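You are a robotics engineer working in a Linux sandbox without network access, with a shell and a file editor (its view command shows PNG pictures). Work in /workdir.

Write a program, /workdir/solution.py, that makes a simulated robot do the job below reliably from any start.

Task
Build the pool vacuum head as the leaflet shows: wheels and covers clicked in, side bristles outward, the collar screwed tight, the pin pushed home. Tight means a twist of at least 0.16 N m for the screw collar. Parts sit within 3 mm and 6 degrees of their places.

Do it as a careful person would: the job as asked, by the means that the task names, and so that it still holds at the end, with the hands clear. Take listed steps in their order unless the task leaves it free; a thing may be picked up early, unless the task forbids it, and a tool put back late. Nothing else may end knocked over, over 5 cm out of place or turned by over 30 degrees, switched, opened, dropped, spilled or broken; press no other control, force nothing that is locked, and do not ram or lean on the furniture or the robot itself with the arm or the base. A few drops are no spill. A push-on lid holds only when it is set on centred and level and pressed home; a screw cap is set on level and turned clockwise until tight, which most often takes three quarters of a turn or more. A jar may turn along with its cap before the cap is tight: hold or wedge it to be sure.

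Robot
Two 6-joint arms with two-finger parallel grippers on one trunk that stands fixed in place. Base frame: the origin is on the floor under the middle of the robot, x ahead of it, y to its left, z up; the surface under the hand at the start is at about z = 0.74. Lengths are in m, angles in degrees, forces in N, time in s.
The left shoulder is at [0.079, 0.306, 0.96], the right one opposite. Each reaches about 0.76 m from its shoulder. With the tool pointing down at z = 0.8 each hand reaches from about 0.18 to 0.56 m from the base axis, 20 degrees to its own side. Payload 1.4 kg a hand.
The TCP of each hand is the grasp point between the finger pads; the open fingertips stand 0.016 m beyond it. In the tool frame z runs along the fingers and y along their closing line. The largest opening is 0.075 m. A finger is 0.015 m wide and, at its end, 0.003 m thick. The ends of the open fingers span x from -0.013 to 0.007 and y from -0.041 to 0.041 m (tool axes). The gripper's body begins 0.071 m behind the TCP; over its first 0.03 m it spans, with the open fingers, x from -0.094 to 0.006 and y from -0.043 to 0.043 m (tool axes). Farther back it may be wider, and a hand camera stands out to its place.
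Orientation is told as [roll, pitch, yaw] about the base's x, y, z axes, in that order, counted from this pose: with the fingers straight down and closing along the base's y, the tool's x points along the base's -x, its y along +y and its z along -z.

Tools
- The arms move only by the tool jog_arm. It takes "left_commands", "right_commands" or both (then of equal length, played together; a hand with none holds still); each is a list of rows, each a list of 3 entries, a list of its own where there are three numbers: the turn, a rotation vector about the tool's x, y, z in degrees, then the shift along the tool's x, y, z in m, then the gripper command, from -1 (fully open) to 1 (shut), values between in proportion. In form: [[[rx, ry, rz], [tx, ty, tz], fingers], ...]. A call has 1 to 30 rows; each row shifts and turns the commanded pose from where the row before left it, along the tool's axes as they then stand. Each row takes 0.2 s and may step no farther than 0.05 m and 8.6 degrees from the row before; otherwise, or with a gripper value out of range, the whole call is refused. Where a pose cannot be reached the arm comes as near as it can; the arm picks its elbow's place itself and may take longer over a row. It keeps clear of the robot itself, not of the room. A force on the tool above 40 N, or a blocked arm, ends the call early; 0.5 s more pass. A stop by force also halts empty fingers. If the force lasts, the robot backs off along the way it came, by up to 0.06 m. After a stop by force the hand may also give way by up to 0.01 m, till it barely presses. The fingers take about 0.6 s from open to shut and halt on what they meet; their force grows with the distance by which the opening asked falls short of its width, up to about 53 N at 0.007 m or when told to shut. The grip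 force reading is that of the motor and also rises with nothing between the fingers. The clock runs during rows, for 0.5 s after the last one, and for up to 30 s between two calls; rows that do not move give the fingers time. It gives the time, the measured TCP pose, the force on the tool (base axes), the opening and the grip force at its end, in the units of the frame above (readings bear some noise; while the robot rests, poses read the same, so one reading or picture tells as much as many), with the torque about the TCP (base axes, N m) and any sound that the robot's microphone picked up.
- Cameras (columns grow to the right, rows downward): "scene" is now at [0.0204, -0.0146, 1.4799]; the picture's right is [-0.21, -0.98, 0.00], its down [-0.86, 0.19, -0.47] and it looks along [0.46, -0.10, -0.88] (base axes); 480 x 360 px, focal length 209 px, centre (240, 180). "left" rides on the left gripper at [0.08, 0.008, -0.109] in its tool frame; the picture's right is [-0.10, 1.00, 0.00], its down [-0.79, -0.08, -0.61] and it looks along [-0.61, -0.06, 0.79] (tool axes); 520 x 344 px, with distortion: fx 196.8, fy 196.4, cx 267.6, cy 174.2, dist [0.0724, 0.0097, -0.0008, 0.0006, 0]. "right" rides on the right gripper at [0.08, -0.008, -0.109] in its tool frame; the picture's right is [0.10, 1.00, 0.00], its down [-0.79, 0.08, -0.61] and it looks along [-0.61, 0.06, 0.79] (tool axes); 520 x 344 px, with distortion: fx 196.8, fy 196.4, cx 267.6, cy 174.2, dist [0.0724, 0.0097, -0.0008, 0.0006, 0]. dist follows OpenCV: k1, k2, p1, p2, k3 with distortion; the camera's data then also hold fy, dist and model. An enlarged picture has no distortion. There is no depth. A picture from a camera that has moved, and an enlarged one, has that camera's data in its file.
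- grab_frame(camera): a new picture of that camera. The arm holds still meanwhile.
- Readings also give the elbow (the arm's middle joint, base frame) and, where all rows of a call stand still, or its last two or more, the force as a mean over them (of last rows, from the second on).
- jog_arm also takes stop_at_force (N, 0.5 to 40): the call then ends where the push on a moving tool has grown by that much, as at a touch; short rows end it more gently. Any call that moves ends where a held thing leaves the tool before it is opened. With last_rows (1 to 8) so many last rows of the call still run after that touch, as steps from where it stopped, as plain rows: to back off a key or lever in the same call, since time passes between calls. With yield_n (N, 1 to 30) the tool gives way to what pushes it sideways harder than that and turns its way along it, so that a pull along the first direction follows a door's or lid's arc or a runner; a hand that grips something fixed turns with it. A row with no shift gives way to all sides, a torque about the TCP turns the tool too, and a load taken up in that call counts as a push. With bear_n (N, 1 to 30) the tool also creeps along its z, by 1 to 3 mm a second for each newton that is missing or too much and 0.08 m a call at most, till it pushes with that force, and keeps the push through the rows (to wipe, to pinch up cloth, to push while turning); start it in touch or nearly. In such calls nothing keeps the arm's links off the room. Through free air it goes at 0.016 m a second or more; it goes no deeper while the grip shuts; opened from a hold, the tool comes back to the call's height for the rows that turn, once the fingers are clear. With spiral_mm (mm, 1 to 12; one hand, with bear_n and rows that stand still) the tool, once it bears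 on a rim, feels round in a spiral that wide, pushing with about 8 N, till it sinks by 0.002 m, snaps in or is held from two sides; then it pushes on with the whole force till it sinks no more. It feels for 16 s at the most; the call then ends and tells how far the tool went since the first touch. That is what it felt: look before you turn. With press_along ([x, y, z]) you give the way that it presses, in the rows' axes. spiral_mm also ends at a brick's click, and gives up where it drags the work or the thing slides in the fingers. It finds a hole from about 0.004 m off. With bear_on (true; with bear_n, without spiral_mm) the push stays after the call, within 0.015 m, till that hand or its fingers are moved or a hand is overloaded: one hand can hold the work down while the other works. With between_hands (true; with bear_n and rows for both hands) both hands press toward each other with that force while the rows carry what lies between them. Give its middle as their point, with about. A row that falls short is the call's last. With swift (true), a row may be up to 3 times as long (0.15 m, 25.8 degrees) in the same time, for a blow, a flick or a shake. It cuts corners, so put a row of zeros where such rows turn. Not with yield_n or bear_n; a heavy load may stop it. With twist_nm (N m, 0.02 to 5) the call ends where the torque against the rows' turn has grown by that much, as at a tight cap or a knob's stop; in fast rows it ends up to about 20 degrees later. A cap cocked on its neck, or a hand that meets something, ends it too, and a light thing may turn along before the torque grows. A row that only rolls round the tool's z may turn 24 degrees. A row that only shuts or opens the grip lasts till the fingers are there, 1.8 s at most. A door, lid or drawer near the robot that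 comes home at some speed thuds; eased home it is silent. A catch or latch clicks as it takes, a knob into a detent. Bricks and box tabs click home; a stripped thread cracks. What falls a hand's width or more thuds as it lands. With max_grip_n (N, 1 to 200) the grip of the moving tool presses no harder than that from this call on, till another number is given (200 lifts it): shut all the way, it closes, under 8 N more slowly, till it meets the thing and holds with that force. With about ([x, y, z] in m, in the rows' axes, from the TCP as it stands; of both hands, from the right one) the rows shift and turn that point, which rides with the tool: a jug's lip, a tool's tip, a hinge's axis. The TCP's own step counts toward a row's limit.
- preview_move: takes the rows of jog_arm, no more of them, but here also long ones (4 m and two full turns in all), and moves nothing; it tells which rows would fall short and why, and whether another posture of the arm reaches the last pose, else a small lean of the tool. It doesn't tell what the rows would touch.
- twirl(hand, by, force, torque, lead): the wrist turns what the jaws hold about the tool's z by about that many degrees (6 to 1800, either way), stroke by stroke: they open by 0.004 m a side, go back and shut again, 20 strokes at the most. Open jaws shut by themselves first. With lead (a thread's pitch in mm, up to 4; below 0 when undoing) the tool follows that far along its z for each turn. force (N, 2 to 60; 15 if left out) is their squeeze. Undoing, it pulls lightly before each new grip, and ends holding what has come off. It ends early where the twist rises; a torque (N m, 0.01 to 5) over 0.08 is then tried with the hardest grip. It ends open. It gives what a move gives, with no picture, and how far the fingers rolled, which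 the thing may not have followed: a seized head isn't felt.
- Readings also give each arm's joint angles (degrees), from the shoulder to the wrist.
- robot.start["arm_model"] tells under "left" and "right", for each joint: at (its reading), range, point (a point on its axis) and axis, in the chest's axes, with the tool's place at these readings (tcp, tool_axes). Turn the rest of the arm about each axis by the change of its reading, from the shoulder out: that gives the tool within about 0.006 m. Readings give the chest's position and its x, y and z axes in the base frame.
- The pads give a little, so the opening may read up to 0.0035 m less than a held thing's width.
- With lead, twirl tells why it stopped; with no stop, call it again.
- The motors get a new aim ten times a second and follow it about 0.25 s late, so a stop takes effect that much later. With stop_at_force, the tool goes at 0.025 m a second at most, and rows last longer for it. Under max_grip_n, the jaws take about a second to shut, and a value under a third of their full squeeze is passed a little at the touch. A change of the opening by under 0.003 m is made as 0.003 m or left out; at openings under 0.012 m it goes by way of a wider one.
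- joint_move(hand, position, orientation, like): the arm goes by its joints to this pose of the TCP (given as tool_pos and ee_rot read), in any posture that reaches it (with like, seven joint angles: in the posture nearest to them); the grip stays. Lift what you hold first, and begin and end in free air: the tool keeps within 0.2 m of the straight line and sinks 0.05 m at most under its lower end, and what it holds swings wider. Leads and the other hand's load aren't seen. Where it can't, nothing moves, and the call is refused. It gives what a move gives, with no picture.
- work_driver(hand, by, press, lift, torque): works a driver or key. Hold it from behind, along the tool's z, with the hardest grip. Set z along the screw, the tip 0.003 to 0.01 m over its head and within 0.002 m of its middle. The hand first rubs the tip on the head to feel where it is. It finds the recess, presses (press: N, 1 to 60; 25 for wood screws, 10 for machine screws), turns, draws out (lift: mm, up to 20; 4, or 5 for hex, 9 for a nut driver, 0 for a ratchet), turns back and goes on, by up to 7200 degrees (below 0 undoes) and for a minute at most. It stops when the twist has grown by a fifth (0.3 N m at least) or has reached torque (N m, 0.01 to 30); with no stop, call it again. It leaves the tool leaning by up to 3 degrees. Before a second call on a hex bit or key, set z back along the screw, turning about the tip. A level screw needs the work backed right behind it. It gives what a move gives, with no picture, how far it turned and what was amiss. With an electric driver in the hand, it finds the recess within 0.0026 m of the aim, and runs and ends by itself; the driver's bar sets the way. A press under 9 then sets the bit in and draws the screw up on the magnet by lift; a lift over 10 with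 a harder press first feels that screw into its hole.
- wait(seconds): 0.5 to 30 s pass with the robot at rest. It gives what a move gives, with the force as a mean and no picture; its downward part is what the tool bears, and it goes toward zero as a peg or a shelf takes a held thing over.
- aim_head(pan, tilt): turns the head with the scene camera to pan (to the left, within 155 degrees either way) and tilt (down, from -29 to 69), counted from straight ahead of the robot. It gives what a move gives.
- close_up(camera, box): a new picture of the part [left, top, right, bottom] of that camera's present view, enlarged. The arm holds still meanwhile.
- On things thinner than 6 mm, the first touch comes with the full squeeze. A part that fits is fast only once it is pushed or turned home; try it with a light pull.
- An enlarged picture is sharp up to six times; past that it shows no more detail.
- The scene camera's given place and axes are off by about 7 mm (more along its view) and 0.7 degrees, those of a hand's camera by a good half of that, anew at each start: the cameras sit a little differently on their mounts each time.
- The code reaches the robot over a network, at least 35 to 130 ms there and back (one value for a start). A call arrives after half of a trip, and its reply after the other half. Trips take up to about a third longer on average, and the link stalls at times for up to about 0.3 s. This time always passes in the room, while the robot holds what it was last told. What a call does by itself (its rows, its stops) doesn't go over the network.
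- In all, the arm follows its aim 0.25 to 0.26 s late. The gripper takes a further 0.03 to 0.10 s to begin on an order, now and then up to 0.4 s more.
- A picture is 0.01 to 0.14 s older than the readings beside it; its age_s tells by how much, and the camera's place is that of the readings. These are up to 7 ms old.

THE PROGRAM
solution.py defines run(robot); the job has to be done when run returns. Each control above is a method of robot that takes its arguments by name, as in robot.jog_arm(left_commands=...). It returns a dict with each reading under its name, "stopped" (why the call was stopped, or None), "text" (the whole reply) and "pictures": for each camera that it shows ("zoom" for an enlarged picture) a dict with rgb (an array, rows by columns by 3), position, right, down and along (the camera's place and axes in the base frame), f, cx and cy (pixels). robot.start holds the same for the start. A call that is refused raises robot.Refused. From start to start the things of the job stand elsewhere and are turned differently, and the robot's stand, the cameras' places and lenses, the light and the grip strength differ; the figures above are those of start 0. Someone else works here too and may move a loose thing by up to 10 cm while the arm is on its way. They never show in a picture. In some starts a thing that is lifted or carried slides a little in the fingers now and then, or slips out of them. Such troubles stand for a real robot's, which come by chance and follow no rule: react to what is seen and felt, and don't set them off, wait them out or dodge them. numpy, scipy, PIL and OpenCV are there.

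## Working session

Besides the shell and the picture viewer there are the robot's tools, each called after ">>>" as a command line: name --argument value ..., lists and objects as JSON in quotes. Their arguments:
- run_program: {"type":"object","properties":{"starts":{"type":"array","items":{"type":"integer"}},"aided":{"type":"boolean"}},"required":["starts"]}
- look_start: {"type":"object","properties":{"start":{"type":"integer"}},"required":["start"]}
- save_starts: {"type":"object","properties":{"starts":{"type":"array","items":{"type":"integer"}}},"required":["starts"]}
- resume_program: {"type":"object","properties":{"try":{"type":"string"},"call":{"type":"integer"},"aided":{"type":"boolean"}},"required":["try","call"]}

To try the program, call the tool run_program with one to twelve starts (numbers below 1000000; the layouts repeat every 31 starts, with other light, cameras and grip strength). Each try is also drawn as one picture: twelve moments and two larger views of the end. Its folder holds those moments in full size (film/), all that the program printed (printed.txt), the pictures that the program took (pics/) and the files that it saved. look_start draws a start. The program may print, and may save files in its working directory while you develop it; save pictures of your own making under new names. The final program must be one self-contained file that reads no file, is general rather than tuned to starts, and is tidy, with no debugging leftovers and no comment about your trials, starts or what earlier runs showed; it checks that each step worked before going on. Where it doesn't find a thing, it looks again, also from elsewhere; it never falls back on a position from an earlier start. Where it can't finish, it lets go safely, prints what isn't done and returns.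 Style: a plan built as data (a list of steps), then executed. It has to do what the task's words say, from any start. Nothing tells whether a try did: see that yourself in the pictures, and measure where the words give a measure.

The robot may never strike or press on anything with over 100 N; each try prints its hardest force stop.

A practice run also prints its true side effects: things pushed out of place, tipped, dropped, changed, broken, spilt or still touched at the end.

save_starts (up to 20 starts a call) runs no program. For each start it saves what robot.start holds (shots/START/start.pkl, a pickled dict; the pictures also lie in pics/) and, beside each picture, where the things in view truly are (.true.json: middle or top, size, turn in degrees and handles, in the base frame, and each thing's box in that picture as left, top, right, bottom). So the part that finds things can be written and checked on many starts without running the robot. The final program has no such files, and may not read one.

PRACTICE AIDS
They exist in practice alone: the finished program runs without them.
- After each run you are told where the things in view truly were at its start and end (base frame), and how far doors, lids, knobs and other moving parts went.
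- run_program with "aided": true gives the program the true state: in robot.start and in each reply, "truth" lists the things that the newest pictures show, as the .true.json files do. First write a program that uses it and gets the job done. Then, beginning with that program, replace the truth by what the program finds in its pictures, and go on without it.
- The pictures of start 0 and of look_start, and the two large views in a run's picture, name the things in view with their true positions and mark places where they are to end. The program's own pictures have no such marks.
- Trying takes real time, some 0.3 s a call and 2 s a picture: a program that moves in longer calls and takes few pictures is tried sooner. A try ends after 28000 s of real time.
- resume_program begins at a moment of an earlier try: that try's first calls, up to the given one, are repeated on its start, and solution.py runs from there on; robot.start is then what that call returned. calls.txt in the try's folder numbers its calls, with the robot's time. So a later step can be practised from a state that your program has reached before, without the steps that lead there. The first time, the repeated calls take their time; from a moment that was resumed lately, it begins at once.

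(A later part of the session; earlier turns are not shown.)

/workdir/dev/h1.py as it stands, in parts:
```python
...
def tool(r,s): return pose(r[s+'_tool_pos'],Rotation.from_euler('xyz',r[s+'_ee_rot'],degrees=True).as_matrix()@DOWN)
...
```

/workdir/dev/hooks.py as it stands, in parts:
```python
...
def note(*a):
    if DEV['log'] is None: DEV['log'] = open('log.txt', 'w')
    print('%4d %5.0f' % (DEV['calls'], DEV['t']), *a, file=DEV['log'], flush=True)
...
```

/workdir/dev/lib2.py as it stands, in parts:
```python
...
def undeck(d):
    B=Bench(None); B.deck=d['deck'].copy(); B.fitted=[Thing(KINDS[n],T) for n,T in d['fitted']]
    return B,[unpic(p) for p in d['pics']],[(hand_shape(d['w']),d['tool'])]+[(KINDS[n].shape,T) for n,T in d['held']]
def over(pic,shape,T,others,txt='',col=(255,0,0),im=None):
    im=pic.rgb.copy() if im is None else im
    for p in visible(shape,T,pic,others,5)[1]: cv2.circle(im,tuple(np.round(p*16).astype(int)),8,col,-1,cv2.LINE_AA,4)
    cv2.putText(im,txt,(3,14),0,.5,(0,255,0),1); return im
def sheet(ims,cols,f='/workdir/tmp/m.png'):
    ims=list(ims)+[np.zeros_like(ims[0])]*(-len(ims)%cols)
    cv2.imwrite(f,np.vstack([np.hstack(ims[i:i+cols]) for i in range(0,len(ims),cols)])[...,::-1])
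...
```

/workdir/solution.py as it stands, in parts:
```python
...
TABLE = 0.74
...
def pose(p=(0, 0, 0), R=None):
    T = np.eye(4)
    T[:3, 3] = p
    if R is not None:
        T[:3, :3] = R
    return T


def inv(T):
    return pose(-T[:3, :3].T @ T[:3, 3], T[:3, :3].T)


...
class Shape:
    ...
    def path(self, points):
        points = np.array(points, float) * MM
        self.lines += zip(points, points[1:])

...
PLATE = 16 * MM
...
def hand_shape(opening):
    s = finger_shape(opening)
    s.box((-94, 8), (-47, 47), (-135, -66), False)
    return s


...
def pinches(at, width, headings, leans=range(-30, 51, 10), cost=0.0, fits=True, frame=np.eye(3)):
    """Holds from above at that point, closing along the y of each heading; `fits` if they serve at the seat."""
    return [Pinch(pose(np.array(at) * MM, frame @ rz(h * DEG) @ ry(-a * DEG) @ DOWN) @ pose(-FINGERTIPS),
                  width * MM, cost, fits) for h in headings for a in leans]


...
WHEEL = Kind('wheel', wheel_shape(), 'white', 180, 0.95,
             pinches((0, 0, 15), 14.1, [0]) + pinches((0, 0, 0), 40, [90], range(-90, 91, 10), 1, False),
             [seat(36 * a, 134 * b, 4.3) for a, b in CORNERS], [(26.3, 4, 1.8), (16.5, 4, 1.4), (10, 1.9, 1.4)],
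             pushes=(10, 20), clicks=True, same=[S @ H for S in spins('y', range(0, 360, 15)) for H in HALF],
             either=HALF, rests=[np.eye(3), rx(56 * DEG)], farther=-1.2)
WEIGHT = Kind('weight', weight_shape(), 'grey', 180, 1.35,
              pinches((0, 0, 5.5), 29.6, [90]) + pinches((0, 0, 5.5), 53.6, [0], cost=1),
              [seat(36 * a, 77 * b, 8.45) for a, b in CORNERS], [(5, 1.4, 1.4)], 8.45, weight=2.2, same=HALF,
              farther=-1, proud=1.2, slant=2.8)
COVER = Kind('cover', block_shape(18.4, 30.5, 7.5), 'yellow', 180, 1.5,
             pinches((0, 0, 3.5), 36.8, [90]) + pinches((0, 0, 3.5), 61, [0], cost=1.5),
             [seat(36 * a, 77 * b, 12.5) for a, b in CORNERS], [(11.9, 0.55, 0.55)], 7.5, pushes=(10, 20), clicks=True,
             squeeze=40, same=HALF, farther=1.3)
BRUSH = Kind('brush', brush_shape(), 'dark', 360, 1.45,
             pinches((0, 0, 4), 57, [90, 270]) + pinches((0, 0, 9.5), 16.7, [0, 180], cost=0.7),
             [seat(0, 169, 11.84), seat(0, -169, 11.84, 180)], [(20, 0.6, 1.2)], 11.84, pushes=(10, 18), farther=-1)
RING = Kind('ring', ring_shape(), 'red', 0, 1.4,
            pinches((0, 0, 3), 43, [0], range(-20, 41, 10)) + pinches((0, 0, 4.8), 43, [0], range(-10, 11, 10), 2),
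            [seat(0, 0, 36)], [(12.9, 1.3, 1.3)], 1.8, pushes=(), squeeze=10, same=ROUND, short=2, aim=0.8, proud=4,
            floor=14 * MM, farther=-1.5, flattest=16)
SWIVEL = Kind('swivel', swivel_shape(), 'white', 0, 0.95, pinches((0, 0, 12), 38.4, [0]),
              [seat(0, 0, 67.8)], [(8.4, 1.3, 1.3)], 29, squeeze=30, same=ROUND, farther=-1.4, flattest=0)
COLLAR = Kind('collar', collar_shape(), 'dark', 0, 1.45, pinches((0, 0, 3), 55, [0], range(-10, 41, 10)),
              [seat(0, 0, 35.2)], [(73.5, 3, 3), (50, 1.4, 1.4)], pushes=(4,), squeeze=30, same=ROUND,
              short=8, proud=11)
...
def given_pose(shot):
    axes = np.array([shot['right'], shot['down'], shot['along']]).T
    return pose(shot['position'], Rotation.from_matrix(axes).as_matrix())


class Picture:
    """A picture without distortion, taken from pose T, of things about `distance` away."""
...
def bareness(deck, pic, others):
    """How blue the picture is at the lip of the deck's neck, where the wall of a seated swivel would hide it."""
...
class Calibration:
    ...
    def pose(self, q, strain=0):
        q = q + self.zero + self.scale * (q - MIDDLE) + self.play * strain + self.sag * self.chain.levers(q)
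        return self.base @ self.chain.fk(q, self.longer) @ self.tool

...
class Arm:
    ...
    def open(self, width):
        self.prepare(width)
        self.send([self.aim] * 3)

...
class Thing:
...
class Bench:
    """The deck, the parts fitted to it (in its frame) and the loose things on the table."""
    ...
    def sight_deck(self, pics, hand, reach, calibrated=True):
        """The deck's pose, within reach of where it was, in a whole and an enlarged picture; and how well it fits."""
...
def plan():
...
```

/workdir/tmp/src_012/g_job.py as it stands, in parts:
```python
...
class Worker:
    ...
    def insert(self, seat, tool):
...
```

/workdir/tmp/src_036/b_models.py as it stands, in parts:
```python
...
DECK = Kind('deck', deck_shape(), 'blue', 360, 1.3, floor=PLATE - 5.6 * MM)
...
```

View /workdir/runs/040_start282/film.png

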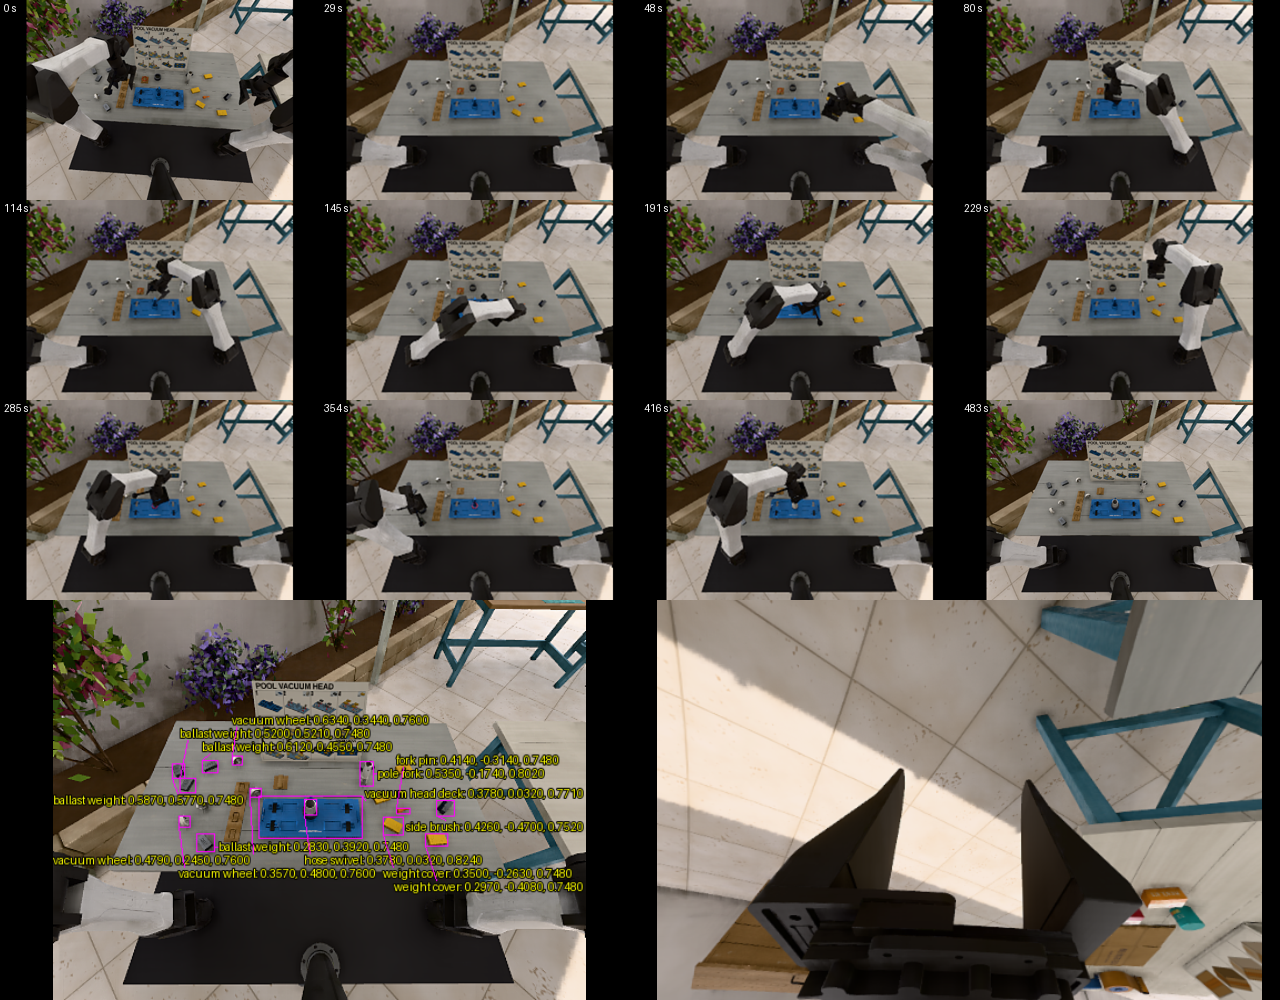

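View /workdir/runs/037_start276/film.png

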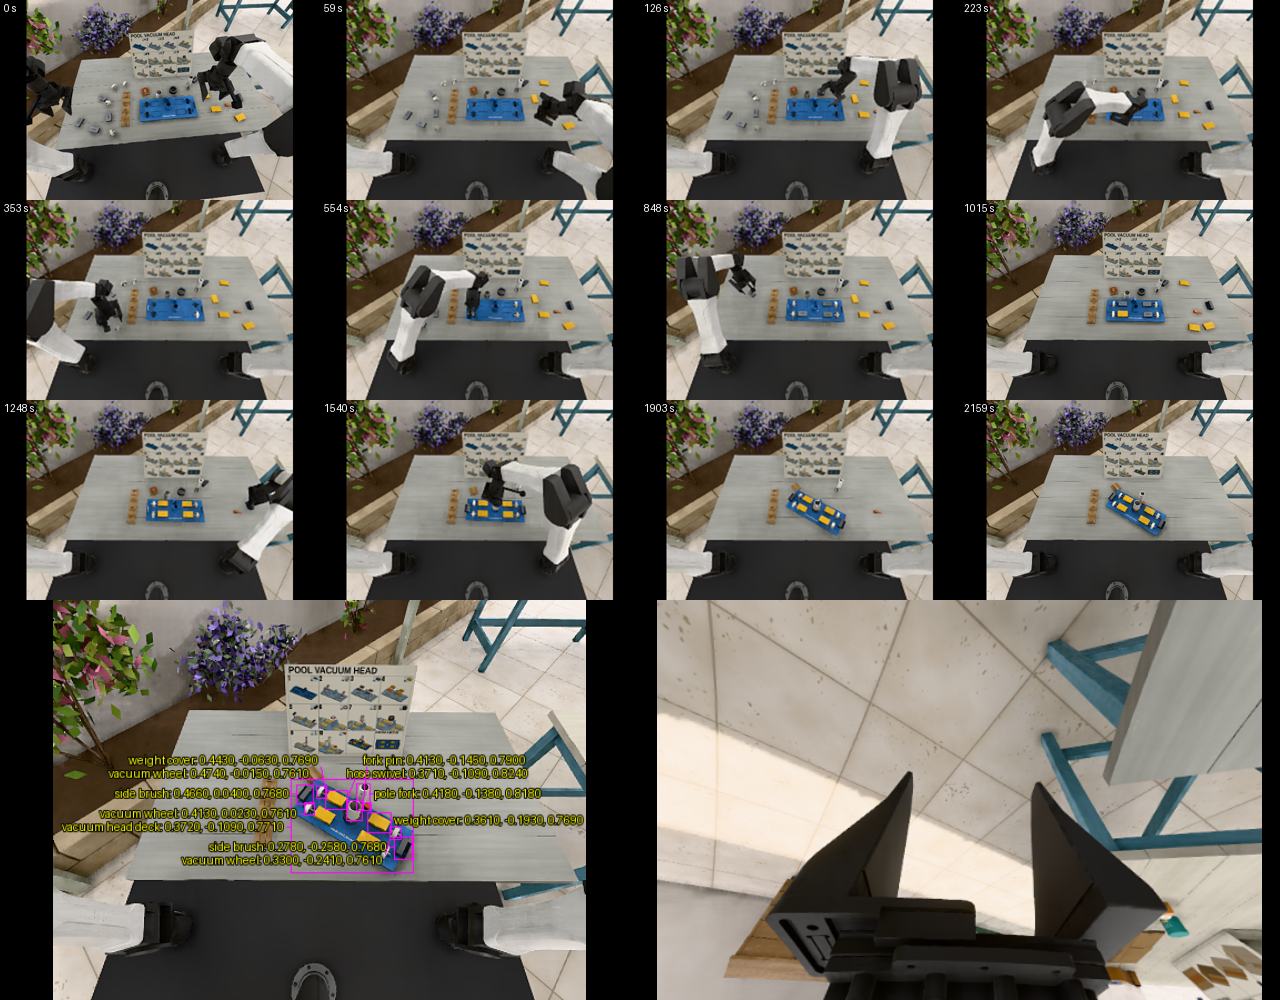

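```bash
cd /workdir/dev && cat > z3.py <<'E'
from lib2 import *
import json
part=int(sys.argv[1]); vals=[]
if part==0:
    sys.path.insert(0,'../tools'); import pm
    m=pm.pics('037_start282')
    def load(c):
        j=json.load(open(m[c][:-4]+'.json')); j['rgb']=cv2.imread(m[c])[...,::-1].copy(); return Picture(j,given_pose(j),0.25)
    for c in (883,886,892):
        pic=load(c); B=Bench(None); B.deck=pose([0.378,0.039,TABLE+PLATE])
        B.fitted=[Thing(k,S) for k in (WHEEL,WEIGHT,COVER,BRUSH,RING,SWIVEL) for S in k.seats]
        st=pickle.load(open('../shots/282/start.pkl','rb'))
        a=Arm(type('R',(),dict(start=st))(),'left'); tool=pic.T@inv(a.mount)
        hand=[(hand_shape(0.055),tool),(COLLAR.shape,tool@inv(COLLAR.pinches[2].tool))]
        T,q=B.sight_deck([pic],hand,0.04,calibrated=False)
        print('failed try, call',c,'deck fit %.2f'%q,'bare %.2f'%bareness(T,pic,hand),flush=True)
for f in sorted(glob.glob('../runs/0[123]*/data.pkl'))[::-1][part::2]:
    try: D=pickle.load(open(f,'rb'))['decks']
    except Exception as e: continue
    for d in D:
        if d.get('held') and d['held'][0][0]=='collar' and 'swivel' in [n for n,_ in d['fitted']]:
            B,pics,hand=undeck(d); T,q=B.sight_deck(pics,hand,d['reach']); vals.append(bareness(T,pics[0],hand))
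print(len(vals),'views with the swivel on, highest %.2f'%max(vals))
E
(OMP_NUM_THREADS=1 timeout 200 python z3.py 0 > ../tmp/z0.txt 2>&1 & OMP_NUM_THREADS=1 timeout 200 python z3.py 1 > ../tmp/z1.txt 2>&1; wait); cat ../tmp/z0.txt ../tmp/z1.txt; cd ..; cmp solution.py tmp/final_038.py && echo clean; grep -c "DEV\|note(\|dev_\|pickle" solution.py; grep -n "[^._a-z]open(" solution.py; awk 'length>120' solution.py | wc -l; python -c "import solution; print(len(solution.plan()), 'steps')"
```

```text
failed try, call 883 deck fit 0.43 bare 0.95
failed try, call 886 deck fit 0.43 bare 1.00
failed try, call 892 deck fit 0.27 bare 0.97
60 views with the swivel on, highest 0.00
121 views with the swivel on, highest 1.00
clean
0
1231:    def open(self, width):
0
23 steps
```

```bash
cd /workdir/dev && cat > z4.py <<'E'
from lib2 import *
ims=[]
for f in sorted(glob.glob('../runs/0[123]*/data.pkl'))[::-1][1::2]:
    try: D=pickle.load(open(f,'rb'))['decks']
    except Exception as e: continue
    for d in D:
        if d.get('held') and d['held'][0][0]=='collar' and 'swivel' in [n for n,_ in d['fitted']]:
            B,pics,hand=undeck(d); T,q=B.sight_deck(pics,hand,d['reach']); v=bareness(T,pics[0],hand)
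            if v>0.02:
                print(f,'t %.0f'%d['t'],'reach',d['reach'],'q %.2f'%q,'bare %.2f'%v,flush=True)
                ims.append(over(pics[0],DECK.shape,T,hand,'%s %.0f %.2f'%(f.split('/')[2],d['t'],v)))
ims=[cv2.resize(i,(516,344)) for i in ims]
sheet(ims[::max(1,len(ims)//9)][:9],3)
E
OMP_NUM_THREADS=1 timeout 200 python z4.py
```

```text
../runs/026_start157/data.pkl t 1049 reach 0.012 q 0.47 bare 0.67
../runs/026_start157/data.pkl t 1051 reach 0.006 q 0.46 bare 0.44
../runs/026_start157/data.pkl t 1288 reach 0.012 q 0.45 bare 1.00
../runs/026_start157/data.pkl t 1290 reach 0.006 q 0.46 bare 1.00
```

View /workdir/tmp/m.png

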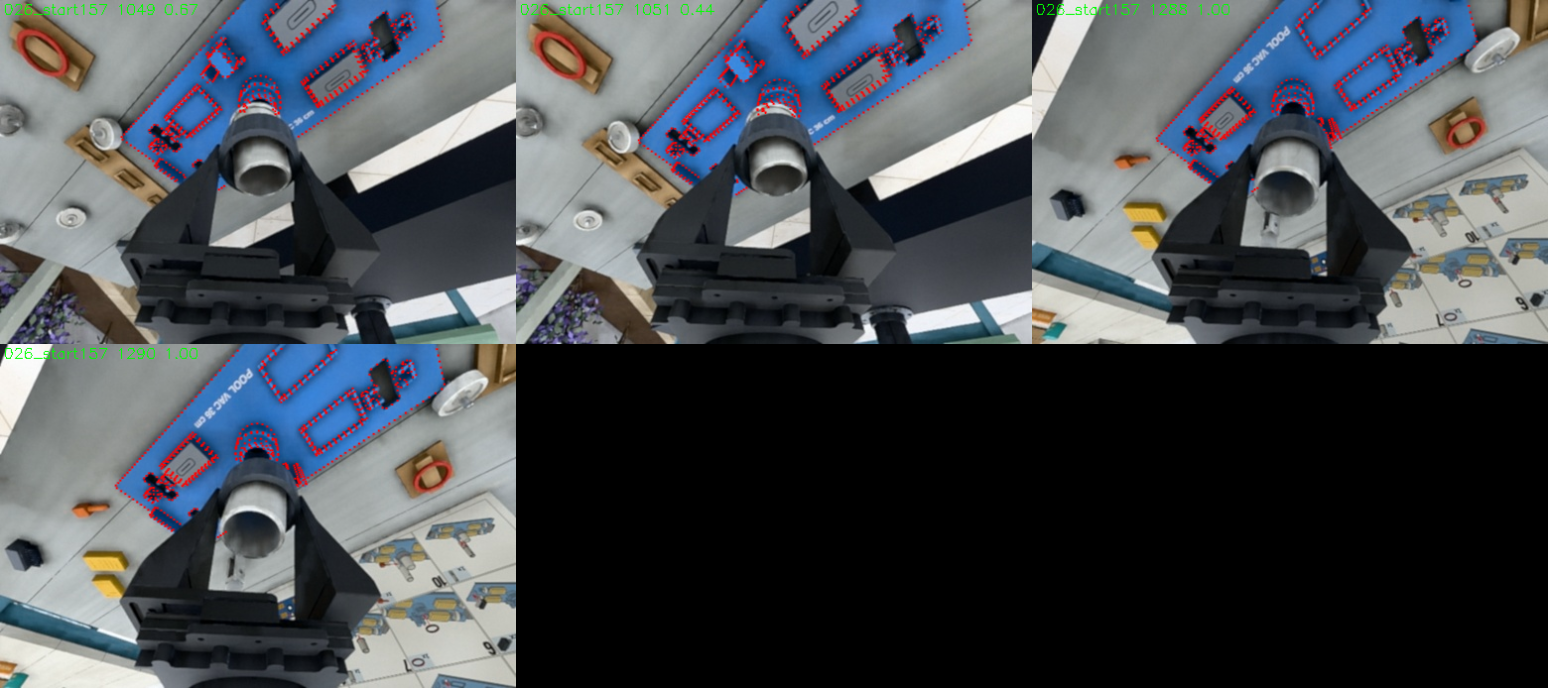

